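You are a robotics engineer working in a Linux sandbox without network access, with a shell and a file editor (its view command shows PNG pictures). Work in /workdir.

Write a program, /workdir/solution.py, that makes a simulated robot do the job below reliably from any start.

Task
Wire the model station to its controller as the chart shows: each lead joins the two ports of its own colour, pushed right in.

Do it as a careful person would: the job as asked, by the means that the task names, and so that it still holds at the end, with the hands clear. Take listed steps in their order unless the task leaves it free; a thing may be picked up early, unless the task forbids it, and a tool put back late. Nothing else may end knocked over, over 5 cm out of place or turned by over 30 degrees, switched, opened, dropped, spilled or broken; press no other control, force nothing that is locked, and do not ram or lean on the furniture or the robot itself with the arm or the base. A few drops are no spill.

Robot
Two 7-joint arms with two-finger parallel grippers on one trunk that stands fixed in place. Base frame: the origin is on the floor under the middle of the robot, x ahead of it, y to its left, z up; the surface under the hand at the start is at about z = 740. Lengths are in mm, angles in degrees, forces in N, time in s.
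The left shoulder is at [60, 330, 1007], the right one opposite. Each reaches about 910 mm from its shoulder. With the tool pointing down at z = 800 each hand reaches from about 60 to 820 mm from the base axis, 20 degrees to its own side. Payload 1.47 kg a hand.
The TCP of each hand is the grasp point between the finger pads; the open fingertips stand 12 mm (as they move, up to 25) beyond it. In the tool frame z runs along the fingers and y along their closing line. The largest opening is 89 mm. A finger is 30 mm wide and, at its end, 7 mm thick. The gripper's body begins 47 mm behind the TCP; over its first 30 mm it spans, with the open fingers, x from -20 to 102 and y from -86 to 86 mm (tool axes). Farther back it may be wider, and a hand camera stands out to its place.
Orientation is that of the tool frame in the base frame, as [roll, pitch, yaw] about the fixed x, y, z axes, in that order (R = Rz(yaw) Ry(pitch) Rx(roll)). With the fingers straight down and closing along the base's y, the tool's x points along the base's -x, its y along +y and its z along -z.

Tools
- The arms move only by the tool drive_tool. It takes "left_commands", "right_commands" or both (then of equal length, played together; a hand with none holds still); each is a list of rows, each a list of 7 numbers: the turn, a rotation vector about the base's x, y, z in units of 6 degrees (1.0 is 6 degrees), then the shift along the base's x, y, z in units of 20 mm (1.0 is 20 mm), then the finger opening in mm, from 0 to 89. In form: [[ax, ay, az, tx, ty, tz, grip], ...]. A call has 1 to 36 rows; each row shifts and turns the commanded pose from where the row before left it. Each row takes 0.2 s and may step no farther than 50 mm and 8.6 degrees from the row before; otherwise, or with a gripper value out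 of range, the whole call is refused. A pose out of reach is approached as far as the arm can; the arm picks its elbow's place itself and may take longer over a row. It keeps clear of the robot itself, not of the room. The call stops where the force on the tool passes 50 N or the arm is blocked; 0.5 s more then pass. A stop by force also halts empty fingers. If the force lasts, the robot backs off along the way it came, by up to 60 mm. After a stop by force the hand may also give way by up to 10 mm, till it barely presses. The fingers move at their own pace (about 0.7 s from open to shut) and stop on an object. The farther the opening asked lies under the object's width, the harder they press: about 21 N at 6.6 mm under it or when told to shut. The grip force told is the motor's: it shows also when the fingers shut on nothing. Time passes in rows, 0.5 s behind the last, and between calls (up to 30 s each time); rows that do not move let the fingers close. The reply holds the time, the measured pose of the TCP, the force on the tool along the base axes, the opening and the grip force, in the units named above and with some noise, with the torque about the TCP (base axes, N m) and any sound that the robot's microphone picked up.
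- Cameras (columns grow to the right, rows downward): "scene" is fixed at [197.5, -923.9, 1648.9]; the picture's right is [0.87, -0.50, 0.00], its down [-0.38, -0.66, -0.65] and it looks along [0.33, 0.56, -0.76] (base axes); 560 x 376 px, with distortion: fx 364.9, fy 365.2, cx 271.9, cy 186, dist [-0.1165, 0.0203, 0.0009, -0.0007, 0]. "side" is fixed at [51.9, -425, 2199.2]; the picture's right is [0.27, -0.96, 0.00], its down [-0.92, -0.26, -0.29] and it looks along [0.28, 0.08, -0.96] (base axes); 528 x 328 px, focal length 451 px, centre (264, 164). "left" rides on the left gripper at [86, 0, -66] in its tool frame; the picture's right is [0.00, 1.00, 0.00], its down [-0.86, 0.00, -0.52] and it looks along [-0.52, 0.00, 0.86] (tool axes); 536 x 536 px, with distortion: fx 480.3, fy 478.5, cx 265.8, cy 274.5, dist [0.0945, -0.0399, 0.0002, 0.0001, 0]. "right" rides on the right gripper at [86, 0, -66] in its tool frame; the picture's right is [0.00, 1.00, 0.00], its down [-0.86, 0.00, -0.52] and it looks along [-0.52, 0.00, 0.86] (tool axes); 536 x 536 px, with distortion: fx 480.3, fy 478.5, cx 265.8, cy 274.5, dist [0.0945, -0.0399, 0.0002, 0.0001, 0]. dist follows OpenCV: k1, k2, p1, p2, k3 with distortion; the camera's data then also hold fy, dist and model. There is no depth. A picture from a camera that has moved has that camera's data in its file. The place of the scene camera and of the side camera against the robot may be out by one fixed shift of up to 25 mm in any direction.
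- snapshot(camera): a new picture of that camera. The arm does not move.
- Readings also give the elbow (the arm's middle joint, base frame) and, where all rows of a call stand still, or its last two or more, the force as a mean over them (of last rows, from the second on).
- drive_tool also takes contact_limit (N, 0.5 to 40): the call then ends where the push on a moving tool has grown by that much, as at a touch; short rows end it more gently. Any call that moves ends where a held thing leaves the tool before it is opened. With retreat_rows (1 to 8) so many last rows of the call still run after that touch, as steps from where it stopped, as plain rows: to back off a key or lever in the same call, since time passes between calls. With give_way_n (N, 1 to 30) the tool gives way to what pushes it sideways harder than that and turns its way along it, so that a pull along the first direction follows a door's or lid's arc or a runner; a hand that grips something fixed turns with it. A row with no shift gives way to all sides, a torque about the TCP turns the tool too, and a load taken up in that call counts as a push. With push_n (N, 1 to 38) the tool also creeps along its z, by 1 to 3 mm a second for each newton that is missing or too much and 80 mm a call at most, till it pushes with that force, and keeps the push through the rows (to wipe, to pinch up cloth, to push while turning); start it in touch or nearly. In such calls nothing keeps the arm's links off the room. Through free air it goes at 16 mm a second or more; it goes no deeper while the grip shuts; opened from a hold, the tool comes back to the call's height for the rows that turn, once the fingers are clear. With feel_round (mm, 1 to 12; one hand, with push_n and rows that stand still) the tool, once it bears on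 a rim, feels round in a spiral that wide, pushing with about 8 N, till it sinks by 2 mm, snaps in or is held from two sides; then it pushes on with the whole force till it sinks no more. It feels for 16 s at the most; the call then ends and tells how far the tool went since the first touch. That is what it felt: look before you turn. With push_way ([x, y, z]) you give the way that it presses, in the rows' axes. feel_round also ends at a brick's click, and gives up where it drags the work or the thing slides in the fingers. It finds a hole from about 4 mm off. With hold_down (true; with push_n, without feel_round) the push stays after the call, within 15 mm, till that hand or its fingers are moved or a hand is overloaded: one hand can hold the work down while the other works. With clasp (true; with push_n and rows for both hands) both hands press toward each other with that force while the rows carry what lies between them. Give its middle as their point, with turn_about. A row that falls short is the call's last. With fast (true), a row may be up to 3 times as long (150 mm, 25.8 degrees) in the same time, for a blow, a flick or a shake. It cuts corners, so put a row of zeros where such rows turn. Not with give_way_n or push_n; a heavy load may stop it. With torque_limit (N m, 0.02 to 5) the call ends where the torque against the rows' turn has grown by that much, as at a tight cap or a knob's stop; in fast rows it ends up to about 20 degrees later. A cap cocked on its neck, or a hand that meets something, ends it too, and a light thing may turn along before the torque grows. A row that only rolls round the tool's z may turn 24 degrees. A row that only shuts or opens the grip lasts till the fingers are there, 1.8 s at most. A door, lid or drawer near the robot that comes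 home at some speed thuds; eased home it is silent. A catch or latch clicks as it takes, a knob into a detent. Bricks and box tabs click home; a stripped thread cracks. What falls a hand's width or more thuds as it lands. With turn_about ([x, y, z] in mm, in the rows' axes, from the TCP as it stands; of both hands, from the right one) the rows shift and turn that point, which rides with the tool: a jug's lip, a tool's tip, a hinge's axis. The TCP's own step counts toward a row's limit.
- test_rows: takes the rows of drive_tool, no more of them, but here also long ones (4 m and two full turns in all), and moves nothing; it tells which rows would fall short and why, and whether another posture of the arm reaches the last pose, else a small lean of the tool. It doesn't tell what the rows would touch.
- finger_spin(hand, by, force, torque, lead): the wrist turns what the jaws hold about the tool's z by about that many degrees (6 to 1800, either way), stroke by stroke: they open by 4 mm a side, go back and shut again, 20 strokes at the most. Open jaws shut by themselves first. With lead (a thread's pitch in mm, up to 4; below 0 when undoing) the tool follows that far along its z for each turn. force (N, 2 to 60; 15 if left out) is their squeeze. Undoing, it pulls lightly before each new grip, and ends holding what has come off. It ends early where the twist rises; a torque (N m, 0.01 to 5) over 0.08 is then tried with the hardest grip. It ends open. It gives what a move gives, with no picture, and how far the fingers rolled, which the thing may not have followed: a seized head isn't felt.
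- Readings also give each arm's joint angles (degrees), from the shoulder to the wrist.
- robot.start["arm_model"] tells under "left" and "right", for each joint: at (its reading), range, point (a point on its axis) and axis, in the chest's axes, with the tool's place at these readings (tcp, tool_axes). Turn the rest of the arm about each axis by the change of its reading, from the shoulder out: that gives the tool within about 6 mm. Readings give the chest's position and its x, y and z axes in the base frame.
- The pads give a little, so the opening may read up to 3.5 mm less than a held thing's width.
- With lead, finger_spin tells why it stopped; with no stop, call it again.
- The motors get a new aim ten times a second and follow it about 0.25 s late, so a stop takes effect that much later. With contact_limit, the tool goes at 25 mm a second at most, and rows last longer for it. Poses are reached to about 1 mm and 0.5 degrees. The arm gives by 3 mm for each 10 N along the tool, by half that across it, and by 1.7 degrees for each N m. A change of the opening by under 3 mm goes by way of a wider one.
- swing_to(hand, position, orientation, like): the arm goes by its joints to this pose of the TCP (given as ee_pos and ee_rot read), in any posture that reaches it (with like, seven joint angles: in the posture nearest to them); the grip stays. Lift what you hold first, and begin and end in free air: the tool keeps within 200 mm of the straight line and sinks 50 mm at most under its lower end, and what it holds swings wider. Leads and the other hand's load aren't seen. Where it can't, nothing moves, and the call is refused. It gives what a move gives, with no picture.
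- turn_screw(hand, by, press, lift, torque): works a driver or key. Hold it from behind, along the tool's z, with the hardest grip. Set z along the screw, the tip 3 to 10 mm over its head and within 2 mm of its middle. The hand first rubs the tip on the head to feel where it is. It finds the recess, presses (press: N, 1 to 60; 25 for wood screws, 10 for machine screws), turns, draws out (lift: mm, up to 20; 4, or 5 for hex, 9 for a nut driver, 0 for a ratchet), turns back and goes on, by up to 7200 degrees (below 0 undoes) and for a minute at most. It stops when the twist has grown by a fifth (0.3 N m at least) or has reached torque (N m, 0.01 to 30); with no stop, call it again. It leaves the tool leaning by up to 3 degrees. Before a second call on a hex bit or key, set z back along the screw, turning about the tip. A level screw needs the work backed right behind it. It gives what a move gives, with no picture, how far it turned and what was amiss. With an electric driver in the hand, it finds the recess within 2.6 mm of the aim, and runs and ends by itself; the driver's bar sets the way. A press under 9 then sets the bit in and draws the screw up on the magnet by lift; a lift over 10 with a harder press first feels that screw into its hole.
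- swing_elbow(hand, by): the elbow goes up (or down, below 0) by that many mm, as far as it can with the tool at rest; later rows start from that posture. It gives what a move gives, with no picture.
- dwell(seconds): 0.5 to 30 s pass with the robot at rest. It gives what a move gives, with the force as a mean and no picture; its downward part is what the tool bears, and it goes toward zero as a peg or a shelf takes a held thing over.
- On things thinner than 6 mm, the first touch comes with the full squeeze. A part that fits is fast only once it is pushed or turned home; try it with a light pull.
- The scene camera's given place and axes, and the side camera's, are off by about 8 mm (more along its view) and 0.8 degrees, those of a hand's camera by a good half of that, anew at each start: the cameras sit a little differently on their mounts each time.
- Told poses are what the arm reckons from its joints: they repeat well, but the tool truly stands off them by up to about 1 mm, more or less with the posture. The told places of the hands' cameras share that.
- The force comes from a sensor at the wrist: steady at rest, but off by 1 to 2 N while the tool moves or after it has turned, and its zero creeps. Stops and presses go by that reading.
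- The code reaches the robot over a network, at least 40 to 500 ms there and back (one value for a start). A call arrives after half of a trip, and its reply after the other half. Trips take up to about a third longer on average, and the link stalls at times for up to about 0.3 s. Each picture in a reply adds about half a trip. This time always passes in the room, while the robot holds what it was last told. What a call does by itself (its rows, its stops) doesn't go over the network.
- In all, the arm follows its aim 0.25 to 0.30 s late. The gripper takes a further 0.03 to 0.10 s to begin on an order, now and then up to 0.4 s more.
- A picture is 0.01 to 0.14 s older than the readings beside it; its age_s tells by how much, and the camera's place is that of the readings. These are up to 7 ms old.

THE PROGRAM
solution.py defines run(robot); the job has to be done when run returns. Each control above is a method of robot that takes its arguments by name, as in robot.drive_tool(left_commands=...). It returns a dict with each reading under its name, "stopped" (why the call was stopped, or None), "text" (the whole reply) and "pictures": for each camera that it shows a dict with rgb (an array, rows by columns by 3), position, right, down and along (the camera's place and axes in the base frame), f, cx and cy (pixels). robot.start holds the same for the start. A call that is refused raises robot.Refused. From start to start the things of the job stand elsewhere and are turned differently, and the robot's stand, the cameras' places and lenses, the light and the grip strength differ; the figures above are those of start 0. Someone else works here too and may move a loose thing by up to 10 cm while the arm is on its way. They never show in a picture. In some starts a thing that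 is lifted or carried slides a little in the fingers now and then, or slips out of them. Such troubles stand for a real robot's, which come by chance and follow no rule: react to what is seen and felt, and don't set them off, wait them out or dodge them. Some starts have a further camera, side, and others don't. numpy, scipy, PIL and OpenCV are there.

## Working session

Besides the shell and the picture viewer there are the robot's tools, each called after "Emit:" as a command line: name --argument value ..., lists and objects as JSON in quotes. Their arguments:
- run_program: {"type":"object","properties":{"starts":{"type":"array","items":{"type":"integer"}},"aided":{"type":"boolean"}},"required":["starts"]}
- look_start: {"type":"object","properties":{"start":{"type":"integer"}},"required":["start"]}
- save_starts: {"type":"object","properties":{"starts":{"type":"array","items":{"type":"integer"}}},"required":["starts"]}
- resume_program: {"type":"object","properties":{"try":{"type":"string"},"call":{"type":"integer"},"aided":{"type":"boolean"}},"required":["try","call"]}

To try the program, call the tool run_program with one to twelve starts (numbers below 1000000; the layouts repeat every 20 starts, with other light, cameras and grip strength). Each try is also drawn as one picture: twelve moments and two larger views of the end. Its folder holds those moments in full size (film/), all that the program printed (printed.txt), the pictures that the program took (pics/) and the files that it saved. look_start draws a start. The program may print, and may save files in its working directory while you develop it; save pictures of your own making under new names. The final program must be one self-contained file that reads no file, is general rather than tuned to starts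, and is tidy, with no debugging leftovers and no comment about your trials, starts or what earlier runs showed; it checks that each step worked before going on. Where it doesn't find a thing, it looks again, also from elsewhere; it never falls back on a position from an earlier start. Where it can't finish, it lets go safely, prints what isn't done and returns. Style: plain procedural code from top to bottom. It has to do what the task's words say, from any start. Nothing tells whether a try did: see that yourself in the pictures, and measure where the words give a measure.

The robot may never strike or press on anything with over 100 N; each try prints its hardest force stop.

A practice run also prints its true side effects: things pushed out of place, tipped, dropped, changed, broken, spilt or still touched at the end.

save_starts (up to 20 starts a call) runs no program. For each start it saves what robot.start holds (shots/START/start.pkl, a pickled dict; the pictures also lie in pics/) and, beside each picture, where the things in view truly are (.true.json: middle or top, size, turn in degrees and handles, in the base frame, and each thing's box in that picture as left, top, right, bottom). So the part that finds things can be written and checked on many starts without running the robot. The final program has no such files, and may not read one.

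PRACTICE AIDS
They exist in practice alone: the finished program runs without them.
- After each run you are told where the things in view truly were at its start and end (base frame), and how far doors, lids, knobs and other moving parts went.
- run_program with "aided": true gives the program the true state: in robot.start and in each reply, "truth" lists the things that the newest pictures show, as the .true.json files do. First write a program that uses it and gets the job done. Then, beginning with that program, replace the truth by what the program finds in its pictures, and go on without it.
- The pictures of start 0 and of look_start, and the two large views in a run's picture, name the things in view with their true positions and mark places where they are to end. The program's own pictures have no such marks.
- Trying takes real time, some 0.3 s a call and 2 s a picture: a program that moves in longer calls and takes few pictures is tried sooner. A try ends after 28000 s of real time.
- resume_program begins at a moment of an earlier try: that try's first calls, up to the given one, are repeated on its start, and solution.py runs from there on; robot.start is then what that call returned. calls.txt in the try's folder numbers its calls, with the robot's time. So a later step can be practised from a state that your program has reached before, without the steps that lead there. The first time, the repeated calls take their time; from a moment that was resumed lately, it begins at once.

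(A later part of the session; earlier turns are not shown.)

Emit:
run_program --starts '[0,2,4,7,14,18,19,5]'

```text
start 0: the program ran to its end; ended at 56 s after 37 calls; force stops 0; side effects: none; picture: runs/004_start0/film.png
truly, at the start (base frame, mm): yellow lead middle [714.0, -52.0, 743.0]; yellow plug middle [864.0, -40.0, 746.0], turned 82.0 degrees; yellow plug middle [859.0, -79.0, 746.0], turned 82.0 degrees; red lead middle [252.0, -243.0, 742.0]; red plug middle [231.0, -94.0, 746.0], turned 175.0 degrees; red plug middle [271.0, -97.0, 746.0], turned 175.0 degrees; blue lead middle [343.0, -299.0, 742.0]; blue plug middle [305.0, -153.0, 746.0], turned -179.0 degrees; blue plug middle [345.0, -152.0, 746.0], turned -179.0 degrees; white lead middle [427.0, -272.0, 742.0]; white plug middle [378.0, -129.0, 746.0], turned -174.0 degrees; white plug middle [418.0, -125.0, 746.0], turned -174.0 degrees; black lead middle [590.0, 138.0, 742.0]; black plug middle [741.0, 124.0, 746.0], turned 72.0 degrees; black plug middle [729.0, 86.0, 746.0], turned 72.0 degrees; green lead middle [688.0, -19.0, 743.0]
truly, at the end (base frame, mm): yellow lead middle [714.0, -52.0, 743.0]; yellow plug middle [864.0, -40.0, 746.0], turned 82.0 degrees; yellow plug middle [859.0, -79.0, 746.0], turned 82.0 degrees; red lead middle [252.0, -243.0, 742.0]; red plug middle [231.0, -94.0, 746.0], turned 175.0 degrees; red plug middle [271.0, -97.0, 746.0], turned 175.0 degrees; blue lead middle [343.0, -299.0, 742.0]; blue plug middle [305.0, -153.0, 746.0], turned -179.0 degrees; blue plug middle [345.0, -152.0, 746.0], turned -179.0 degrees; white lead middle [427.0, -272.0, 742.0]; white plug middle [378.0, -129.0, 746.0], turned -174.0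 degrees; white plug middle [418.0, -125.0, 746.0], turned -174.0 degrees; black lead middle [590.0, 138.0, 742.0]; black plug middle [741.0, 124.0, 746.0], turned 72.0 degrees; black plug middle [729.0, 86.0, 746.0], turned 72.0 degrees; green lead middle [688.0, -19.0, 743.0]
 10.8, 1.7, 123.4, 13.2, 38.2, 125.1] None
ik [-32.  -2.  -1. 140.  12.  33. 137.] 0.0 38
swing t 25.0 [439.7, -560.2, 870.7] [-179.9, 12.1, 179.9] F [0.6, -0.1, 0.6] w 88.8 0.0 q [-38.6, -2.6, 5.6, 140.5, 12.6, 32.4, 137.0] None
ik [-22. -12.   5. 151.   9.  30. 156.] 0.0 19
swing t 27.2 [439.5, -439.8, 870.3] [-180.0, 12.1, 179.9] F [0.2, 0.2, 0.6] w 88.8 0.0 q [-22.6, -12.5, 5.6, 151.3, 9.5, 29.8, 155.4] None
ik [ -9. -16.  10. 154.  11.  30. 157.] 0.0 18
swing t 29.1 [439.6, -320.1, 870.2] [-179.9, 12.0, -164.9] F [0.6, 0.0, 0.7] w 88.8 0.0 q [-10.1, -15.9, 11.4, 154.3, 11.7, 30.1, 156.5] None
ik [-32. -18.  54. 150.  26.  32. 165.] 0.0 10
swing t 31.6 [439.2, -200.1, 869.6] [180.0, 12.2, -165.1] F [0.2, 0.3, 0.4] w 88.8 0.0 q [-31.9, -18.2, 53.2, 149.9, 25.8, 31.4, 165.6] None
ik [ 22.  -2.  12. 140.  -3.  30. 190.] 0.0 -15
swing t 34.1 [439.6, -79.9, 869.9] [179.8, 12.0, -154.0] F [0.3, 0.1, 0.7] w 88.8 0.1 q [-51.9, -17.3, 86.2, 138.8, 28.8, 33.5, 166.8] None
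ik [ 46.  12.  -3. 123.   8.  34. 155.] 0.0 20
swing t 37.6 [439.8, 39.2, 870.3] [179.8, 11.9, -118.0] F [-0.1, 0.6, 0.4] w 88.8 0.0 q [46.1, 11.5, -3.0, 123.2, 8.1, 34.3, 154.9] None
ik [ 44.  -0.   0. 112.   0.  68. 154.] 0.0 21
swing t 40.0 [399.6, -0.3, 1000.2] [-179.9, 0.0, -109.9] F [-0.3, -0.2, -0.9] w 88.8 0.0 q [46.4, -0.4, -2.2, 111.9, -0.2, 68.5, 154.2] None
ik [ 55.   4.   0.  98.   0.  78. 145.] 0.0 30
swing t 41.4 [350.1, 79.5, 1050.0] [-179.9, -0.1, -89.9] F [-0.2, -0.1, -0.7] w 88.8 0.0 q [51.2, 4.4, 3.7, 98.1, -0.5, 77.5, 144.9] None
ik [ 29. -29.   0. 130.   0.  79. 119.] 0.0 51
swing t 43.7 [349.5, -171.0, 1050.0] [-179.9, 0.2, -90.1] F [-0.2, 0.1, -1.0] w 88.8 0.0 q [26.7, -29.2, 1.5, 130.6, 0.9, 78.5, 118.0] None
ik [-17. -35.   0. 134.   0.  80.  73.] 0.0 47
swing t 47.0 [350.2, -419.8, 1049.9] [179.9, -0.1, -90.0] F [0.1, 0.4, -1.1] w 88.8 0.1 q [-17.6, -34.5, 0.4, 134.2, 0.1, 80.4, 72.7] None
ik [-50. -35.   0. 130.   0.  85. 130.] 0.0 45
swing t 49.8 [250.2, -559.8, 1079.7] [179.8, 0.1, 179.6] F [0.0, 0.7, 0.2] w 88.8 0.1 q [-49.7, -35.0, -0.6, 129.6, -0.1, 85.5, 130.2] None
ik [  -9.    9.    8.   88.   -1.   83. -161.] 0.0 14
swing t 51.8 [580.8, 348.5, 1079.3] [179.7, -0.2, -160.1] F [-0.6, -0.2, 0.1] w 88.8 0.0 q [-8.7, 8.9, 7.5, 87.7, -1.4, 83.7, -161.2] None
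ik [  28.   25.   -0.   65.    0.   90. -152.] 0.0 23
swing t 54.9 [580.6, 51.7, 1080.2] [179.8, -0.1, -180.0] F [0.0, 0.0, 0.2] w 88.8 0.1 q [27.0, 25.3, 1.7, 64.7, -0.9, 90.2, -151.5] None
75.31254482269287

start 2: the program ran to its end; ended at 54 s after 37 calls; force stops 0; side effects: none; picture: runs/004_start2/film.png
truly, at the start (base frame, mm): yellow lead middle [673.0, 243.0, 743.0]; yellow plug middle [823.0, 217.0, 748.0], turned 95.0 degrees; yellow plug middle [812.0, 205.0, 746.0], turned 86.0 degrees; red lead middle [283.0, 15.0, 744.0]; blue lead middle [352.0, 34.0, 743.0]; blue plug middle [305.0, 178.0, 746.0], turned -175.0 degrees; blue plug middle [345.0, 181.0, 746.0], turned -175.0 degrees; white lead middle [427.0, 64.0, 745.0]; white plug middle [393.0, 211.0, 746.0], turned -180.0 degrees; white plug middle [433.0, 211.0, 746.0], turned 180.0 degrees; black lead middle [692.0, 381.0, 742.0]; black plug middle [820.0, 460.0, 746.0], turned 109.0 degrees; black plug middle [833.0, 423.0, 746.0], turned 109.0 degrees; green lead middle [765.0, 192.0, 743.0]; green plug middle [911.0, 230.0, 746.0], turned 94.0 degrees; green plug middle [915.0, 190.0, 746.0], turned 95.0 degrees
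truly, at the end (base frame, mm): yellow lead middle [673.0, 243.0, 743.0]; yellow plug middle [823.0, 217.0, 748.0], turned 95.0 degrees; yellow plug middle [812.0, 205.0, 746.0], turned 86.0 degrees; red lead middle [283.0, 15.0, 744.0]; blue lead middle [352.0, 34.0, 743.0]; blue plug middle [305.0, 178.0, 746.0], turned -175.0 degrees; blue plug middle [345.0, 181.0, 746.0], turned -175.0 degrees; white lead middle [427.0, 64.0, 745.0]; white plug middle [393.0, 211.0, 746.0], turned -180.0 degrees; white plug middle [433.0, 211.0, 746.0], turned 180.0 degrees; black lead middle [692.0, 381.0, 742.0]; black plug middle [820.0, 460.0, 746.0], turned 109.0 degrees; black plug middle [833.0, 423.0, 746.0], turned 109.0 degrees; green lead middle [765.0, 192.0, 743.0]; green plug middle [911.0, 230.0, 746.0], turned 94.0 degrees; green plug middle [915.0, 190.0, 746.0], turned 95.0 degrees
1.4, 123.2, 14.5, 38.5, 124.2] None
ik [-32.  -2.  -1. 140.  12.  33. 137.] 0.0 38
swing t 26.4 [439.6, -559.9, 869.8] [-179.9, 11.9, 180.0] F [0.0, -0.2, -0.3] w 88.8 0.1 q [-35.5, -2.5, 2.5, 140.4, 12.0, 32.6, 137.4] None
ik [-22. -12.   5. 151.   9.  30. 156.] 0.0 19
swing t 28.3 [439.8, -440.0, 870.1] [-179.9, 11.9, 180.0] F [0.0, -0.4, -0.1] w 88.8 0.1 q [-22.6, -12.3, 5.7, 151.2, 9.2, 30.0, 155.5] None
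ik [ -9. -16.  10. 154.  11.  30. 157.] 0.0 18
swing t 29.8 [439.2, -319.5, 870.0] [-179.8, 11.9, -164.9] F [-0.1, -0.1, 0.5] w 88.8 0.1 q [-10.4, -15.9, 11.8, 154.2, 11.6, 30.2, 156.8] None
ik [-32. -18.  54. 150.  26.  32. 165.] 0.0 10
swing t 31.9 [440.0, -199.8, 870.5] [179.9, 12.2, -165.2] F [0.0, -0.3, 0.1] w 88.8 0.1 q [-31.9, -18.2, 53.1, 149.7, 25.8, 31.6, 165.5] None
ik [ 22.  -2.  12. 140.  -3.  30. 190.] 0.0 -15
swing t 33.9 [439.4, -79.6, 870.1] [-179.9, 12.1, -154.1] F [-0.1, 0.1, -0.1] w 88.8 0.0 q [-51.8, -17.8, 86.3, 138.8, 29.0, 33.4, 167.1] None
ik [ 46.  12.  -3. 123.   8.  34. 155.] 0.0 20
swing t 37.1 [439.8, 39.9, 869.9] [179.8, 12.0, -118.0] F [0.0, -0.5, -0.1] w 88.8 0.2 q [45.7, 11.5, -2.5, 123.3, 8.1, 34.1, 155.0] None
ik [ 44.  -0.   0. 112.   0.  68. 154.] 0.0 21
swing t 39.5 [399.8, -0.0, 999.6] [-179.9, 0.2, -109.9] F [-0.2, -0.5, -0.4] w 88.8 0.0 q [45.9, -0.5, -1.7, 112.1, 0.0, 68.2, 154.1] None
ik [ 55.   4.   0.  98.   0.  78. 145.] 0.0 30
swing t 40.9 [350.3, 80.2, 1049.8] [180.0, 0.0, -89.8] F [0.3, 0.1, -0.1] w 88.8 0.0 q [50.8, 4.6, 4.2, 97.9, -0.3, 77.6, 144.8] None
ik [ 29. -29.   0. 130.   0.  79. 119.] 0.0 51
swing t 43.6 [350.5, -169.2, 1050.2] [180.0, 0.1, -89.8] F [-0.2, -0.3, -0.1] w 88.8 0.1 q [26.7, -28.8, 1.7, 130.3, 0.9, 78.5, 117.9] None
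ik [-17. -35.   0. 134.   0.  80.  73.] 0.0 47
swing t 45.9 [350.1, -420.1, 1050.2] [-180.0, 0.3, -89.9] F [-0.1, 0.1, -0.1] w 88.8 0.0 q [-17.5, -34.5, 0.0, 134.2, 0.3, 80.3, 72.4] None
ik [-50. -35.   0. 130.   0.  85. 130.] 0.0 45
swing t 49.1 [249.7, -559.9, 1080.3] [-179.8, 0.1, -179.8] F [0.0, -0.4, 0.0] w 88.8 0.0 q [-50.0, -35.3, -0.3, 129.8, -0.2, 85.2, 129.6] None
ik [  -9.    9.    8.   88.   -1.   83. -161.] 0.0 14
swing t 51.0 [581.2, 348.7, 1079.9] [179.9, -0.1, -160.0] F [0.3, -0.3, 1.2] w 88.8 0.2 q [-9.1, 8.9, 7.9, 87.7, -1.2, 83.7, -161.2] None
ik [  28.   25.   -0.   65.   -0.   90. -152.] 0.0 23
swing t 53.7 [580.1, 51.3, 1080.4] [179.9, 0.0, -179.9] F [-0.2, 0.1, 0.3] w 88.8 0.0 q [26.8, 25.1, 2.2, 65.0, -1.0, 89.9, -151.2] None
80.85001707077026

start 4: the program ran to its end; ended at 51 s after 37 calls; force stops 0; side effects: none; picture: runs/004_start4/film.png
truly, at the start (base frame, mm): yellow lead middle [583.0, -10.0, 743.0]; yellow plug middle [734.0, -18.0, 746.0], turned 74.0 degrees; yellow plug middle [723.0, -57.0, 746.0], turned 74.0 degrees; red lead middle [320.0, -125.0, 745.0]; red plug middle [230.0, -5.0, 746.0], turned -154.0 degrees; red plug middle [266.0, 13.0, 746.0], turned -154.0 degrees; blue lead middle [341.0, -134.0, 744.0]; blue plug middle [308.0, 13.0, 746.0], turned -180.0 degrees; blue plug middle [348.0, 14.0, 746.0], turned -180.0 degrees; white lead middle [417.0, -150.0, 742.0]; white plug middle [389.0, -1.0, 746.0], turned 178.0 degrees; white plug middle [429.0, -2.0, 746.0], turned 178.0 degrees; black lead middle [692.0, 265.0, 742.0]; black plug middle [842.0, 282.0, 746.0], turned 84.0 degrees; black plug middle [838.0, 242.0, 746.0], turned 84.0 degrees; green lead middle [670.0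, 58.0, 743.0]
truly, at the end (base frame, mm): yellow lead middle [583.0, -10.0, 743.0]; yellow plug middle [734.0, -18.0, 746.0], turned 74.0 degrees; yellow plug middle [723.0, -57.0, 746.0], turned 74.0 degrees; red lead middle [320.0, -125.0, 745.0]; red plug middle [230.0, -5.0, 746.0], turned -154.0 degrees; red plug middle [266.0, 13.0, 746.0], turned -154.0 degrees; blue lead middle [341.0, -134.0, 744.0]; blue plug middle [308.0, 13.0, 746.0], turned -180.0 degrees; blue plug middle [348.0, 14.0, 746.0], turned -180.0 degrees; white lead middle [417.0, -150.0, 742.0]; black lead middle [692.0, 265.0, 742.0]; black plug middle [842.0, 282.0, 746.0], turned 84.0 degrees; black plug middle [838.0, 242.0, 746.0], turned 84.0 degrees; green lead middle [670.0, 58.0, 743.0]; green plug middle [790.0, 147.0, 746.0], turned 118.0 degrees; green plug middle [809.0, 112.0, 746.0], turned 118.0 degrees
10.6, -1.9, 123.6, 14.1, 38.2, 124.5] None
ik [-32.  -2.  -1. 140.  12.  33. 137.] 0.0 38
swing t 23.6 [439.5, -560.7, 870.0] [-179.9, 11.9, -179.9] F [0.0, -0.3, 0.4] w 88.7 0.1 q [-35.2, -2.5, 2.1, 140.3, 12.1, 32.6, 137.2] None
ik [-22. -12.   5. 151.   9.  30. 156.] 0.0 19
swing t 25.4 [439.7, -440.0, 870.2] [-179.9, 12.0, 179.9] F [0.1, 0.0, 0.4] w 88.7 0.0 q [-22.6, -12.4, 5.6, 151.2, 9.2, 29.9, 155.6] None
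ik [ -9. -16.  10. 154.  11.  30. 157.] 0.0 18
swing t 27.0 [439.6, -319.5, 870.2] [-179.9, 11.9, -164.9] F [0.3, -0.1, 0.3] w 88.7 0.1 q [-12.7, -15.9, 14.2, 154.1, 13.2, 30.3, 155.5] None
ik [-32. -18.  54. 150.  26.  32. 165.] 0.0 10
swing t 29.3 [440.4, -200.7, 869.9] [179.8, 12.1, -165.2] F [0.1, -0.2, 0.7] w 88.7 0.1 q [-31.8, -17.9, 52.8, 149.7, 25.6, 31.4, 165.6] None
ik [ 22.  -2.  12. 140.  -3.  30. 190.] 0.0 -15
swing t 31.3 [440.6, -80.9, 870.1] [-179.9, 11.8, -153.9] F [0.4, -0.4, 0.5] w 88.7 0.1 q [-52.4, -17.5, 86.5, 138.6, 28.6, 33.8, 167.0] None
ik [ 46.  12.  -3. 123.   8.  34. 155.] 0.0 20
swing t 34.7 [440.2, 39.4, 870.2] [-179.9, 12.0, -117.9] F [0.4, -0.2, 0.4] w 88.7 0.1 q [45.5, 11.4, -2.3, 123.4, 7.5, 34.0, 155.4] None
ik [ 44.  -0.   0. 112.   0.  68. 154.] 0.0 21
swing t 37.6 [399.9, 0.5, 1000.1] [-180.0, 0.2, -110.2] F [0.3, -0.3, 0.4] w 88.7 0.1 q [45.6, -0.4, -1.5, 112.0, 0.1, 68.3, 154.3] None
ik [ 55.   4.  -0.  98.   0.  78. 145.] 0.0 30
swing t 38.9 [349.3, 80.0, 1049.7] [-179.8, -0.4, -90.0] F [0.5, -0.4, 0.2] w 88.7 0.0 q [50.6, 4.6, 4.5, 97.9, -0.7, 77.8, 145.3] None
ik [ 29. -29.  -0. 130.   0.  79. 119.] 0.0 51
swing t 41.1 [350.0, -170.1, 1049.5] [179.8, 0.0, -90.1] F [0.7, -0.2, -0.1] w 88.7 0.2 q [26.8, -28.9, 1.6, 130.3, 0.9, 78.7, 118.1] None
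ik [-17. -35.   0. 134.   0.  80.  73.] 0.0 47
swing t 43.6 [349.2, -420.4, 1049.9] [179.8, 0.0, -90.1] F [0.6, -0.5, 0.5] w 88.7 0.1 q [-17.7, -34.5, 0.3, 134.2, 0.1, 80.4, 72.6] None
ik [-50. -35.  -0. 130.   0.  85. 130.] 0.0 45
swing t 46.2 [249.8, -560.7, 1080.0] [180.0, 0.2, 180.0] F [0.0, -0.9, 0.6] w 88.7 0.0 q [-49.8, -35.1, -0.6, 129.7, -0.2, 85.3, 129.8] None
ik [  -9.    9.    8.   88.   -1.   83. -161.] 0.0 14
swing t 48.1 [580.3, 347.8, 1079.4] [179.6, -0.2, -160.4] F [0.2, -0.5, -0.3] w 88.7 0.1 q [-9.8, 8.9, 8.9, 87.7, -1.7, 83.8, -161.3] None
ik [  28.   25.   -0.   65.   -0.   90. -152.] 0.0 23
swing t 50.3 [579.7, 49.2, 1078.9] [179.7, 0.0, -179.8] F [0.1, -0.3, -0.1] w 88.7 0.1 q [26.9, 25.3, 2.3, 64.9, -1.3, 90.0, -150.8] None
76.15847110748291

start 7: the program ran to its end; ended at 48 s after 37 calls; force stops 0; side effects: none; picture: runs/004_start7/film.png
truly, at the start (base frame, mm): yellow lead middle [726.0, -16.0, 742.0]; yellow plug middle [845.0, 76.0, 746.0], turned 115.0 degrees; yellow plug middle [862.0, 40.0, 746.0], turned 115.0 degrees; red lead middle [296.0, -197.0, 744.0]; red plug middle [236.0, -59.0, 746.0], turned -165.0 degrees; red plug middle [274.0, -48.0, 746.0], turned -165.0 degrees; blue lead middle [327.0, -188.0, 743.0]; blue plug middle [310.0, -38.0, 746.0], turned 178.0 degrees; blue plug middle [350.0, -39.0, 746.0], turned 178.0 degrees; white lead middle [380.0, -123.0, 743.0]; white plug middle [434.0, 18.0, 746.0], turned 150.0 degrees; white plug middle [469.0, -1.0, 746.0], turned 150.0 degrees; black lead middle [592.0, 175.0, 742.0]; black plug middle [735.0, 223.0, 746.0], turned 96.0 degrees; black plug middle [739.0, 184.0, 746.0], turned 96.0 degrees; green lead middle [688.0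, 153.0, 743.0]
truly, at the end (base frame, mm): yellow lead middle [726.0, -16.0, 742.0]; yellow plug middle [845.0, 76.0, 746.0], turned 115.0 degrees; yellow plug middle [862.0, 40.0, 746.0], turned 115.0 degrees; red lead middle [296.0, -197.0, 744.0]; red plug middle [236.0, -59.0, 746.0], turned -165.0 degrees; red plug middle [274.0, -48.0, 746.0], turned -165.0 degrees; blue lead middle [327.0, -188.0, 743.0]; blue plug middle [310.0, -38.0, 746.0], turned 178.0 degrees; blue plug middle [350.0, -39.0, 746.0], turned 178.0 degrees; white lead middle [380.0, -123.0, 743.0]; white plug middle [434.0, 18.0, 746.0], turned 150.0 degrees; black lead middle [592.0, 175.0, 742.0]; black plug middle [735.0, 223.0, 746.0], turned 96.0 degrees; black plug middle [739.0, 184.0, 746.0], turned 96.0 degrees; green lead middle [688.0, 153.0, 743.0]; green plug middle [831.0, 200.0, 746.0], turned 96.0 degrees
.6, 1.4, 123.4, 13.2, 38.4, 125.2] None
ik [-32.  -2.  -1. 140.  12.  33. 137.] 0.0 38
swing t 22.0 [440.4, -560.6, 869.4] [179.9, 11.8, 179.8] F [-0.3, -0.5, 0.5] w 88.8 0.0 q [-38.6, -2.2, 5.5, 140.1, 12.4, 32.8, 137.2] None
ik [-22. -12.   5. 151.   9.  30. 156.] 0.0 19
swing t 23.5 [440.0, -440.5, 869.5] [-179.9, 11.9, 179.9] F [-0.3, -0.6, 0.1] w 88.8 0.2 q [-22.6, -12.1, 5.6, 151.1, 9.1, 29.8, 155.7] None
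ik [ -9. -16.  10. 154.  11.  30. 157.] 0.0 18
swing t 24.9 [440.0, -320.5, 869.6] [-179.9, 11.9, -164.9] F [0.9, -1.1, 0.3] w 88.8 0.0 q [-12.8, -15.8, 14.1, 154.1, 13.0, 30.2, 155.6] None
ik [-32. -18.  54. 150.  26.  32. 165.] 0.0 10
swing t 27.0 [440.0, -200.4, 869.7] [-179.9, 11.9, -165.2] F [0.7, -1.0, 0.5] w 88.8 0.1 q [-32.2, -18.0, 53.3, 149.6, 25.1, 31.7, 166.1] None
ik [ 21.  -2.  12. 140.  -3.  30. 190.] 0.0 -15
swing t 28.8 [440.2, -80.4, 869.9] [-180.0, 12.0, -153.9] F [1.9, -1.3, 0.1] w 88.8 0.0 q [-51.9, -17.3, 86.2, 138.8, 28.5, 33.3, 167.1] None
ik [ 46.  12.  -3. 123.   8.  34. 155.] 0.0 20
swing t 31.9 [440.1, 38.9, 870.2] [-179.9, 12.2, -118.0] F [4.5, -1.9, -0.4] w 88.8 0.2 q [45.4, 11.3, -2.3, 123.6, 7.7, 33.7, 155.3] None
ik [ 44.  -0.   0. 112.   0.  68. 154.] 0.0 21
swing t 34.5 [400.0, 0.4, 1000.5] [-179.9, 0.2, -110.0] F [5.3, -1.9, -0.9] w 88.8 0.1 q [45.6, -0.5, -1.5, 112.0, 0.0, 68.3, 154.2] None
ik [ 55.   4.  -0.  98.   0.  78. 145.] 0.0 30
swing t 36.5 [350.2, 79.3, 1050.0] [180.0, 0.1, -90.1] F [7.1, -2.7, -0.8] w 88.8 0.0 q [50.4, 4.3, 4.4, 98.2, -0.3, 77.4, 145.0] None
ik [ 29. -29.   0. 130.  -0.  79. 119.] 0.0 51
swing t 39.1 [350.1, -169.0, 1050.8] [180.0, 0.1, -90.1] F [7.0, -2.7, -0.9] w 88.8 0.1 q [26.8, -28.9, 1.7, 130.3, 0.9, 78.6, 118.2] None
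ik [-17. -35.  -0. 134.  -0.  80.  73.] 0.0 47
swing t 41.1 [350.3, -419.8, 1050.4] [180.0, 0.2, -90.1] F [6.6, -2.4, -0.8] w 88.8 0.0 q [-17.8, -34.5, 0.3, 134.1, 0.4, 80.4, 72.5] None
ik [-50. -35.   0. 130.  -0.  85. 130.] 0.0 45
swing t 43.4 [249.9, -559.7, 1080.3] [179.7, 0.0, 179.8] F [-0.1, 0.0, -0.1] w 88.8 0.0 q [-50.8, -34.9, 0.2, 129.4, 0.3, 85.7, 129.5] None
ik [  -9.    9.    8.   88.   -1.   83. -161.] 0.0 14
swing t 45.2 [580.8, 347.9, 1079.1] [179.6, -0.2, -160.1] F [0.2, -0.6, -0.5] w 88.8 0.0 q [-8.7, 9.0, 7.7, 87.6, -1.5, 83.8, -161.1] None
ik [  28.   25.   -0.   65.   -0.   90. -152.] 0.0 23
swing t 47.8 [580.4, 50.7, 1080.0] [179.8, -0.1, 180.0] F [-0.1, 0.3, -0.1] w 88.8 0.1 q [26.8, 25.3, 2.2, 64.7, -1.1, 90.2, -151.2] None
68.07103705406189

start 14: the program ran to its end; ended at 58 s after 37 calls; force stops 0; side effects: none; picture: runs/004_start14/film.png
truly, at the start (base frame, mm): yellow lead middle [628.0, 124.0, 743.0]; yellow plug middle [779.0, 123.0, 746.0], turned 79.0 degrees; yellow plug middle [772.0, 83.0, 746.0], turned 80.0 degrees; red lead middle [293.0, -60.0, 743.0]; red plug middle [233.0, 78.0, 746.0], turned -166.0 degrees; red plug middle [272.0, 87.0, 746.0], turned -166.0 degrees; blue lead middle [341.0, -70.0, 744.0]; blue plug middle [311.0, 78.0, 746.0], turned 180.0 degrees; blue plug middle [351.0, 77.0, 746.0], turned 179.0 degrees; white lead middle [402.0, -83.0, 742.0]; white plug middle [381.0, 66.0, 746.0], turned 176.0 degrees; white plug middle [421.0, 64.0, 746.0], turned 176.0 degrees; black lead middle [600.0, 328.0, 742.0]; black plug middle [750.0, 345.0, 746.0], turned 83.0 degrees; black plug middle [746.0, 305.0, 746.0], turned 83.0 degrees; green lead middle [758.0, 121.0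, 743.0]
truly, at the end (base frame, mm): yellow lead middle [628.0, 124.0, 743.0]; yellow plug middle [779.0, 123.0, 746.0], turned 79.0 degrees; yellow plug middle [772.0, 83.0, 746.0], turned 80.0 degrees; red lead middle [293.0, -60.0, 743.0]; red plug middle [233.0, 78.0, 746.0], turned -166.0 degrees; red plug middle [272.0, 87.0, 746.0], turned -166.0 degrees; blue lead middle [341.0, -70.0, 744.0]; blue plug middle [311.0, 78.0, 746.0], turned 180.0 degrees; blue plug middle [351.0, 77.0, 746.0], turned 179.0 degrees; white lead middle [402.0, -83.0, 742.0]; white plug middle [381.0, 66.0, 746.0], turned 176.0 degrees; white plug middle [421.0, 64.0, 746.0], turned 176.0 degrees; black lead middle [600.0, 328.0, 742.0]; black plug middle [750.0, 345.0, 746.0], turned 83.0 degrees; black plug middle [746.0, 305.0, 746.0], turned 83.0 degrees; green lead middle [758.0, 121.0, 743.0]
, 123.6, 13.6, 38.1, 124.9] None
ik [-32.  -2.  -1. 140.  12.  33. 137.] 0.0 38
swing t 28.0 [439.7, -560.4, 870.1] [-179.7, 12.0, 180.0] F [0.0, 0.1, 0.1] w 88.8 0.0 q [-38.9, -2.6, 5.9, 140.5, 12.3, 32.4, 137.2] None
ik [-22. -12.   5. 151.   9.  30. 156.] 0.0 19
swing t 30.0 [439.4, -440.5, 870.1] [-179.6, 12.0, 180.0] F [0.0, 0.1, -0.1] w 88.8 0.1 q [-22.8, -12.5, 5.8, 151.4, 8.8, 29.7, 155.8] None
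ik [ -9. -16.  10. 154.  11.  30. 157.] 0.0 18
swing t 31.8 [439.7, -319.6, 870.6] [-179.6, 12.1, -165.1] F [-0.3, 0.8, 0.3] w 88.8 0.1 q [-11.1, -16.0, 12.6, 154.3, 11.9, 30.0, 156.7] None
ik [-32. -18.  54. 150.  26.  32. 165.] 0.0 10
swing t 34.2 [439.7, -200.1, 870.4] [-179.9, 12.2, -165.2] F [-0.1, 0.0, -0.1] w 88.8 0.1 q [-32.0, -18.3, 53.2, 149.8, 25.6, 31.6, 165.8] None
ik [ 21.  -2.  12. 140.  -3.  30. 190.] 0.0 -15
swing t 36.5 [440.7, -80.6, 870.2] [-179.8, 11.9, -154.2] F [-0.1, -0.1, 0.1] w 88.8 0.1 q [-52.4, -17.7, 86.6, 138.6, 28.6, 33.7, 167.3] None
ik [ 46.  12.  -3. 123.   8.  34. 155.] 0.0 20
swing t 40.9 [440.4, 40.0, 870.1] [179.8, 12.1, -118.2] F [-0.6, -0.1, 0.2] w 88.8 0.0 q [45.7, 11.5, -2.5, 123.3, 8.0, 34.1, 155.3] None
ik [ 44.  -0.   0. 112.   0.  68. 154.] 0.0 21
swing t 43.2 [399.9, 0.4, 1000.0] [-180.0, 0.2, -109.9] F [-0.7, -0.3, 0.3] w 88.8 0.0 q [46.0, -0.4, -1.9, 111.9, 0.1, 68.3, 154.0] None
ik [ 55.   4.   0.  98.   0.  78. 145.] 0.0 30
swing t 44.5 [349.7, 80.6, 1050.3] [-179.7, -0.1, -89.8] F [-0.9, -0.2, 0.6] w 88.8 0.0 q [51.0, 4.4, 4.1, 98.1, -0.7, 77.4, 145.1] None
ik [ 29. -29.   0. 130.   0.  79. 119.] 0.0 51
swing t 47.6 [350.6, -169.3, 1049.9] [-180.0, 0.0, -89.8] F [-0.9, -0.2, 0.5] w 88.8 0.1 q [26.9, -28.8, 1.6, 130.3, 0.8, 78.5, 117.9] None
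ik [-17. -35.   0. 134.   0.  80.  73.] 0.0 47
swing t 50.1 [349.6, -419.8, 1050.1] [-180.0, 0.1, -89.8] F [-0.9, -0.2, 0.5] w 88.8 0.1 q [-17.6, -34.6, 0.2, 134.3, 0.2, 80.4, 72.4] None
ik [-50. -35.   0. 130.   0.  85. 130.] 0.0 45
swing t 52.8 [250.0, -559.5, 1080.1] [-180.0, 0.4, 179.8] F [-0.3, 0.0, 0.1] w 88.8 0.0 q [-49.4, -35.3, -0.8, 129.8, -0.2, 85.3, 130.1] None
ik [  -9.    9.    8.   88.   -1.   83. -161.] 0.0 14
swing t 54.8 [580.7, 349.0, 1079.7] [179.8, -0.3, -160.1] F [-0.3, -0.2, -0.2] w 88.8 0.1 q [-9.4, 9.1, 8.2, 87.4, -1.4, 84.0, -161.2] None
ik [  28.   25.    0.   65.    0.   90. -152.] 0.0 23
swing t 57.9 [580.4, 51.5, 1080.2] [179.9, -0.1, -179.9] F [-0.2, -0.2, 0.1] w 88.8 0.1 q [26.8, 25.2, 2.0, 64.8, -0.9, 90.1, -151.3] None
85.70994424819946

start 18: the program ran to its end; ended at 49 s after 37 calls; force stops 0; side effects: none; picture: runs/004_start18/film.png
truly, at the start (base frame, mm): yellow lead middle [700.0, 128.0, 742.0]; yellow plug middle [849.0, 106.0, 746.0], turned 69.0 degrees; yellow plug middle [835.0, 69.0, 746.0], turned 69.0 degrees; red lead middle [343.0, -153.0, 742.0]; red plug middle [289.0, -13.0, 746.0], turned -170.0 degrees; red plug middle [328.0, -5.0, 746.0], turned -169.0 degrees; blue lead middle [389.0, -120.0, 743.0]; blue plug middle [361.0, 28.0, 746.0], turned 179.0 degrees; blue plug middle [401.0, 28.0, 746.0], turned 180.0 degrees; white lead middle [482.0, -97.0, 742.0]; white plug middle [439.0, 48.0, 746.0], turned -176.0 degrees; white plug middle [478.0, 50.0, 746.0], turned -176.0 degrees; black lead middle [669.0, 355.0, 734.0]; black plug middle [808.0, 305.0, 746.0], turned -118.0 degrees; black plug middle [788.0, 268.0, 746.0], turned 61.0 degrees; green lead middle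 [625.0, 202.0, 743.0]
truly, at the end (base frame, mm): yellow lead middle [700.0, 128.0, 742.0]; yellow plug middle [849.0, 106.0, 746.0], turned 69.0 degrees; yellow plug middle [835.0, 69.0, 746.0], turned 69.0 degrees; red lead middle [343.0, -153.0, 742.0]; red plug middle [289.0, -13.0, 746.0], turned -170.0 degrees; red plug middle [328.0, -5.0, 746.0], turned -169.0 degrees; blue lead middle [389.0, -120.0, 743.0]; blue plug middle [361.0, 28.0, 746.0], turned 179.0 degrees; blue plug middle [401.0, 28.0, 746.0], turned 180.0 degrees; white lead middle [482.0, -97.0, 742.0]; white plug middle [439.0, 48.0, 746.0], turned -176.0 degrees; white plug middle [478.0, 50.0, 746.0], turned -176.0 degrees; black lead middle [669.0, 355.0, 734.0]; black plug middle [808.0, 305.0, 746.0], turned -118.0 degrees; black plug middle [788.0, 268.0, 746.0], turned 61.0 degrees; green lead middle [625.0, 202.0, 743.0]
.4, 10.5, 1.4, 123.8, 13.6, 37.7, 124.9] None
ik [-32.  -2.  -1. 140.  12.  33. 137.] 0.0 38
swing t 23.2 [439.8, -560.6, 869.9] [180.0, 12.0, 179.9] F [0.2, 0.0, 0.2] w 88.8 0.1 q [-38.4, -2.5, 5.2, 140.4, 12.6, 32.6, 136.9] None
ik [-22. -12.   5. 151.   9.  30. 156.] 0.0 19
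swing t 24.8 [440.0, -440.1, 870.2] [-179.8, 12.1, 179.9] F [-0.1, -0.1, 0.3] w 88.8 0.0 q [-22.6, -12.4, 5.7, 151.3, 9.2, 29.7, 155.7] None
ik [ -9. -16.  10. 154.  11.  30. 157.] 0.0 18
swing t 26.2 [439.9, -319.9, 870.3] [-179.9, 12.0, -165.0] F [0.0, 0.1, 0.1] w 88.8 0.0 q [-12.7, -15.9, 14.2, 154.1, 13.2, 30.2, 155.5] None
ik [-32. -18.  54. 150.  26.  32. 165.] 0.0 10
swing t 28.2 [439.6, -200.6, 870.0] [-179.9, 12.1, -165.3] F [0.1, 0.0, 0.4] w 88.8 0.0 q [-32.0, -18.2, 53.2, 149.7, 25.5, 31.6, 165.9] None
ik [ 22.  -2.  12. 140.  -3.  30. 190.] 0.0 -15
swing t 30.1 [440.0, -80.5, 870.3] [-179.9, 11.9, -154.1] F [0.4, -0.2, 0.0] w 88.8 0.1 q [-51.9, -17.7, 86.2, 138.7, 28.7, 33.7, 167.2] None
ik [ 46.  12.  -3. 123.   8.  34. 155.] 0.0 20
swing t 33.3 [440.0, 39.3, 870.1] [180.0, 12.2, -118.2] F [0.1, -0.1, 0.3] w 88.8 0.0 q [46.0, 11.4, -2.9, 123.6, 8.0, 33.8, 155.2] None
ik [ 44.  -0.   0. 112.  -0.  68. 154.] 0.0 21
swing t 36.0 [399.5, -0.2, 1000.2] [179.8, 0.1, -110.0] F [0.3, -0.2, 0.1] w 88.8 0.1 q [46.3, -0.4, -2.2, 111.9, 0.2, 68.4, 154.0] None
ik [ 55.   4.   0.  98.  -0.  78. 145.] 0.0 30
swing t 37.3 [349.9, 80.2, 1049.4] [-179.7, 0.0, -90.0] F [0.1, -0.4, 0.5] w 88.8 0.0 q [51.1, 4.3, 3.9, 98.4, -0.5, 77.2, 145.1] None
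ik [ 29. -29.   0. 130.  -0.  79. 119.] 0.0 51
swing t 40.0 [350.6, -169.2, 1051.2] [180.0, 0.1, -90.1] F [0.1, -0.8, 0.2] w 88.8 0.0 q [26.8, -28.8, 1.6, 130.1, 0.9, 78.7, 118.2] None
ik [-17. -35.  -0. 134.  -0.  80.  73.] 0.0 47
swing t 42.0 [349.3, -419.9, 1050.4] [180.0, 0.2, -90.1] F [0.0, -0.5, 0.9] w 88.8 0.2 q [-17.5, -34.6, 0.1, 134.2, 0.2, 80.4, 72.6] None
ik [-50. -35.  -0. 130.  -0.  85. 130.] 0.0 45
swing t 45.0 [250.2, -559.6, 1080.2] [-179.8, 0.1, 180.0] F [0.0, 0.4, -0.1] w 88.8 0.0 q [-50.1, -35.3, -0.2, 129.8, -0.2, 85.3, 129.8] None
ik [  -9.    9.    8.   88.   -1.   83. -161.] 0.0 14
swing t 46.9 [580.6, 348.6, 1079.0] [179.8, -0.3, -160.0] F [0.2, -1.0, -0.4] w 88.8 0.1 q [-9.1, 9.0, 7.8, 87.7, -1.3, 83.9, -161.1] None
ik [  28.   25.    0.   65.   -0.   90. -152.] 0.0 23
swing t 48.7 [579.2, 49.3, 1079.7] [179.8, 0.1, -179.9] F [-0.1, -0.3, -0.3] w 88.8 0.1 q [26.8, 24.9, 2.4, 65.3, -1.2, 89.7, -150.9] None
68.22723698616028

start 19: the program ran to its end; ended at 60 s after 37 calls; force stops 0; side effects: none; picture: runs/004_start19/film.png
truly, at the start (base frame, mm): yellow lead middle [728.0, 258.0, 742.0]; yellow plug middle [877.0, 284.0, 746.0], turned 87.0 degrees; yellow plug middle [875.0, 244.0, 746.0], turned 87.0 degrees; red lead middle [258.0, 39.0, 742.0]; red plug middle [232.0, 188.0, 746.0], turned 177.0 degrees; red plug middle [272.0, 186.0, 746.0], turned 177.0 degrees; blue lead middle [347.0, 37.0, 742.0]; blue plug middle [310.0, 183.0, 746.0], turned -179.0 degrees; blue plug middle [350.0, 184.0, 746.0], turned -179.0 degrees; white lead middle [439.0, 17.0, 742.0]; white plug middle [395.0, 161.0, 746.0], turned -176.0 degrees; white plug middle [434.0, 164.0, 746.0], turned -176.0 degrees;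 black lead middle [689.0, 500.0, 738.0]; black plug middle [834.0, 465.0, 746.0], turned -111.0 degrees; black plug middle [818.0, 427.0, 746.0], turned 68.0 degrees; green lead middle [745.0, 329.0, 744.0]
truly, at the end (base frame, mm): yellow lead middle [728.0, 258.0, 742.0]; yellow plug middle [877.0, 284.0, 746.0], turned 87.0 degrees; yellow plug middle [875.0, 244.0, 746.0], turned 87.0 degrees; red lead middle [258.0, 39.0, 742.0]; red plug middle [232.0, 188.0, 746.0], turned 177.0 degrees; red plug middle [272.0, 186.0, 746.0], turned 177.0 degrees; blue lead middle [347.0, 37.0, 742.0]; blue plug middle [310.0, 183.0, 746.0], turned -179.0 degrees; blue plug middle [350.0, 184.0, 746.0], turned -179.0 degrees; white lead middle [439.0, 17.0, 742.0]; white plug middle [395.0, 161.0, 746.0], turned -176.0 degrees; white plug middle [434.0, 164.0, 746.0], turned -176.0 degrees; black lead middle [689.0, 500.0, 738.0]; black plug middle [834.0, 465.0, 746.0], turned -111.0 degrees; black plug middle [818.0, 427.0, 746.0], turned 68.0 degrees; green lead middle [745.0, 329.0, 744.0]
.6, 14.2, 38.0, 124.4] None
ik [-32.  -2.  -1. 140.  12.  33. 137.] 0.0 38
swing t 30.3 [439.5, -560.3, 870.2] [-179.8, 11.9, -180.0] F [-0.3, -0.3, 0.0] w 88.8 0.0 q [-35.0, -2.6, 1.9, 140.5, 12.0, 32.5, 137.4] None
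ik [-22. -12.   5. 151.   9.  30. 156.] 0.0 19
swing t 32.3 [439.6, -439.8, 870.2] [-179.8, 12.0, -180.0] F [-0.3, -0.3, -0.2] w 88.8 0.0 q [-22.8, -12.4, 5.9, 151.4, 9.2, 29.8, 155.6] None
ik [ -9. -16.  10. 154.  11.  30. 157.] 0.0 18
swing t 34.1 [440.0, -320.2, 870.0] [-179.7, 12.0, -165.0] F [-0.4, -0.5, -0.3] w 88.8 0.1 q [-10.2, -15.8, 11.5, 154.2, 11.5, 30.0, 156.8] None
ik [-32. -18.  54. 150.  26.  32. 165.] 0.0 10
swing t 36.5 [440.3, -200.6, 870.5] [-179.8, 12.0, -165.1] F [-0.2, -0.2, 0.0] w 88.8 0.0 q [-32.2, -18.2, 53.4, 149.6, 25.3, 31.7, 165.9] None
ik [ 22.  -2.  12. 140.  -3.  30. 190.] 0.0 -15
swing t 38.8 [439.6, -80.5, 870.1] [-179.9, 11.9, -154.2] F [-0.3, 0.0, -0.5] w 88.8 0.1 q [-51.8, -17.6, 86.1, 138.8, 28.7, 33.5, 167.3] None
ik [ 46.  12.  -3. 123.   8.  34. 155.] 0.0 20
swing t 43.1 [440.4, 40.1, 869.7] [179.9, 12.2, -118.0] F [-0.4, 0.6, -0.5] w 88.8 0.1 q [45.7, 11.5, -2.5, 123.4, 8.1, 33.8, 155.1] None
ik [ 44.  -0.   0. 112.  -0.  68. 154.] 0.0 21
swing t 45.4 [400.0, -0.2, 1000.6] [-180.0, 0.3, -110.1] F [-0.2, 1.2, -0.8] w 88.8 0.1 q [46.0, -0.5, -2.0, 112.0, 0.1, 68.3, 154.1] None
ik [ 55.   4.   0.  98.  -0.  78. 145.] 0.0 30
swing t 46.8 [349.9, 80.8, 1050.5] [-179.9, 0.0, -89.8] F [-0.4, 0.9, -1.3] w 88.8 0.1 q [50.9, 4.6, 4.1, 97.8, -0.4, 77.6, 144.9] None
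ik [ 29. -29.   0. 130.  -0.  79. 119.] 0.0 51
swing t 49.2 [350.4, -170.4, 1050.4] [-179.9, 0.1, -89.9] F [0.2, 1.3, -1.2] w 88.8 0.0 q [26.6, -29.1, 1.7, 130.5, 0.9, 78.4, 117.9] None
ik [-17. -35.   0. 134.  -0.  80.  73.] 0.0 47
swing t 52.0 [349.4, -420.0, 1049.9] [-179.8, 0.0, -89.9] F [0.0, 1.0, -1.4] w 88.8 0.0 q [-17.7, -34.9, 0.3, 134.5, 0.2, 80.2, 72.4] None
ik [-50. -35.   0. 130.  -0.  85. 130.] 0.0 45
swing t 54.7 [250.0, -560.6, 1080.4] [179.8, 0.0, 179.9] F [0.1, 0.1, 0.0] w 88.8 0.2 q [-50.2, -34.8, -0.3, 129.4, -0.1, 85.6, 129.7] None
ik [  -9.    9.    8.   88.   -1.   83. -161.] 0.0 14
swing t 56.8 [580.7, 349.1, 1080.1] [179.9, -0.1, -160.1] F [-0.2, -0.7, -0.5] w 88.8 0.0 q [-10.0, 8.8, 8.8, 87.8, -1.4, 83.6, -161.3] None
ik [  28.   25.    0.   65.   -0.   90. -152.] 0.0 23
swing t 59.3 [579.8, 49.6, 1079.8] [179.8, -0.1, -179.8] F [0.0, -0.2, -0.4] w 88.8 0.1 q [27.2, 25.4, 1.8, 64.7, -0.8, 90.2, -151.0] None
84.82749605178833

start 5: the program ran to its end; ended at 65 s after 37 calls; force stops 0; side effects: none; picture: runs/004_start5/film.png
truly, at the start (base frame, mm): yellow lead middle [594.0, 218.0, 743.0]; yellow plug middle [734.0, 163.0, 746.0], turned 56.0 degrees; yellow plug middle [712.0, 130.0, 746.0], turned 56.0 degrees; red lead middle [269.0, -92.0, 744.0]; red plug middle [268.0, 56.0, 746.0], turned -176.0 degrees; blue lead middle [332.0, -72.0, 743.0]; blue plug middle [305.0, 76.0, 746.0], turned 177.0 degrees; blue plug middle [345.0, 75.0, 746.0], turned 177.0 degrees; white lead middle [440.0, -30.0, 742.0]; white plug middle [429.0, 120.0, 746.0], turned 171.0 degrees; white plug middle [468.0, 115.0, 746.0], turned 171.0 degrees; black lead middle [623.0, 323.0, 742.0]; black plug middle [770.0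, 356.0, 746.0], turned 94.0 degrees; black plug middle [773.0, 317.0, 746.0], turned 94.0 degrees; green lead middle [746.0, 68.0, 742.0]; green plug middle [873.0, 149.0, 746.0], turned 110.0 degrees
truly, at the end (base frame, mm): yellow lead middle [594.0, 218.0, 743.0]; yellow plug middle [734.0, 163.0, 746.0], turned 56.0 degrees; yellow plug middle [712.0, 130.0, 746.0], turned 56.0 degrees; red lead middle [269.0, -92.0, 744.0]; red plug middle [268.0, 56.0, 746.0], turned -176.0 degrees; blue lead middle [332.0, -72.0, 743.0]; blue plug middle [305.0, 76.0, 746.0], turned 177.0 degrees; blue plug middle [345.0, 75.0, 746.0], turned 177.0 degrees; white lead middle [440.0, -30.0, 742.0]; white plug middle [429.0, 120.0, 746.0], turned 171.0 degrees; white plug middle [468.0, 115.0, 746.0], turned 171.0 degrees; black lead middle [623.0, 323.0, 742.0]; black plug middle [770.0, 356.0, 746.0], turned 94.0 degrees; black plug middle [773.0, 317.0, 746.0], turned 94.0 degrees; green lead middle [746.0, 68.0, 742.0]; green plug middle [873.0, 149.0, 746.0], turned 110.0 degrees
-43.6, 10.8, -1.6, 123.1, 14.2, 38.6, 124.4] None
ik [-32.  -2.  -1. 140.  12.  33. 137.] 0.0 38
swing t 29.8 [440.8, -560.1, 869.6] [-180.0, 11.9, 179.9] F [0.1, 0.1, -0.2] w 88.8 0.1 q [-35.5, -2.2, 2.5, 140.1, 12.2, 32.7, 137.3] None
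ik [-22. -12.   5. 151.   9.  30. 156.] 0.0 19
swing t 32.2 [440.3, -439.7, 870.1] [-179.9, 12.0, 179.9] F [0.0, 0.4, 0.2] w 88.8 0.1 q [-23.1, -12.3, 6.2, 151.1, 9.4, 29.9, 155.5] None
ik [ -9. -16.  10. 154.  11.  30. 157.] 0.0 18
swing t 34.3 [439.9, -320.0, 870.6] [-179.8, 11.9, -164.8] F [0.3, -0.1, 0.6] w 88.8 0.0 q [-10.2, -15.7, 11.4, 154.1, 11.6, 30.2, 156.5] None
ik [-32. -18.  54. 150.  26.  32. 165.] 0.0 10
swing t 38.0 [440.1, -200.0, 870.2] [179.8, 12.0, -165.2] F [0.4, 0.1, 0.3] w 88.8 0.1 q [-32.2, -18.1, 53.3, 149.6, 25.9, 31.7, 165.3] None
ik [ 22.  -2.  12. 140.  -3.  30. 190.] 0.0 -15
swing t 40.8 [439.9, -79.4, 869.6] [-180.0, 12.1, -153.9] F [0.1, 0.2, 0.9] w 88.8 0.1 q [-52.0, -17.6, 86.5, 138.9, 29.0, 33.2, 166.9] None
ik [ 46.  12.  -3. 123.   8.  34. 155.] 0.0 20
swing t 44.8 [439.9, 40.3, 869.9] [179.9, 12.0, -118.0] F [0.3, -0.4, 1.6] w 88.8 0.1 q [45.8, 11.6, -2.6, 123.3, 7.9, 34.0, 155.1] None
ik [ 44.  -0.   0. 112.  -0.  68. 154.] 0.0 21
swing t 47.4 [399.9, -0.0, 1000.0] [179.8, 0.3, -110.0] F [0.3, -0.4, 1.7] w 88.8 0.1 q [46.0, -0.5, -2.0, 112.1, 0.3, 68.2, 153.9] None
ik [ 55.   4.   0.  98.  -0.  78. 145.] 0.0 30
swing t 49.8 [350.7, 79.6, 1049.8] [-179.8, 0.2, -90.2] F [0.5, -0.8, 2.3] w 88.8 0.0 q [50.8, 4.3, 4.0, 98.4, -0.3, 77.2, 145.0] None
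ik [ 29. -29.   0. 130.  -0.  79. 119.] 0.0 51
swing t 52.7 [350.6, -171.0, 1049.4] [-179.9, 0.2, -90.1] F [1.0, -0.6, 1.8] w 88.8 0.1 q [26.6, -29.1, 1.5, 130.6, 0.9, 78.3, 117.9] None
ik [-17. -35.   0. 134.   0.  80.  73.] 0.0 47
swing t 56.4 [350.4, -419.7, 1049.9] [-179.9, 0.1, -90.0] F [1.0, -0.6, 1.8] w 88.8 0.0 q [-17.7, -34.6, 0.4, 134.3, 0.3, 80.2, 72.6] None
ik [-50. -35.   0. 130.  -0.  85. 130.] 0.0 45
swing t 59.5 [249.7, -559.4, 1079.6] [179.9, 0.2, 179.8] F [0.0, -0.3, -0.2] w 88.8 0.1 q [-50.0, -35.3, -0.4, 129.9, 0.0, 85.3, 129.9] None
ik [  -9.    9.    8.   88.   -1.   83. -161.] 0.0 14
swing t 61.6 [581.1, 348.6, 1079.7] [179.5, -0.2, -160.2] F [0.0, -0.4, -0.3] w 88.8 0.0 q [-9.2, 9.0, 8.2, 87.5, -1.7, 83.9, -161.1] None
ik [  28.   25.   -0.   65.    0.   90. -152.] 0.0 23
swing t 64.4 [579.7, 49.3, 1079.9] [179.9, 0.0, -179.9] F [0.1, 0.1, 0.2] w 88.8 0.0 q [26.8, 25.2, 2.3, 64.8, -1.1, 90.1, -151.0] None
79.6738851070404
```

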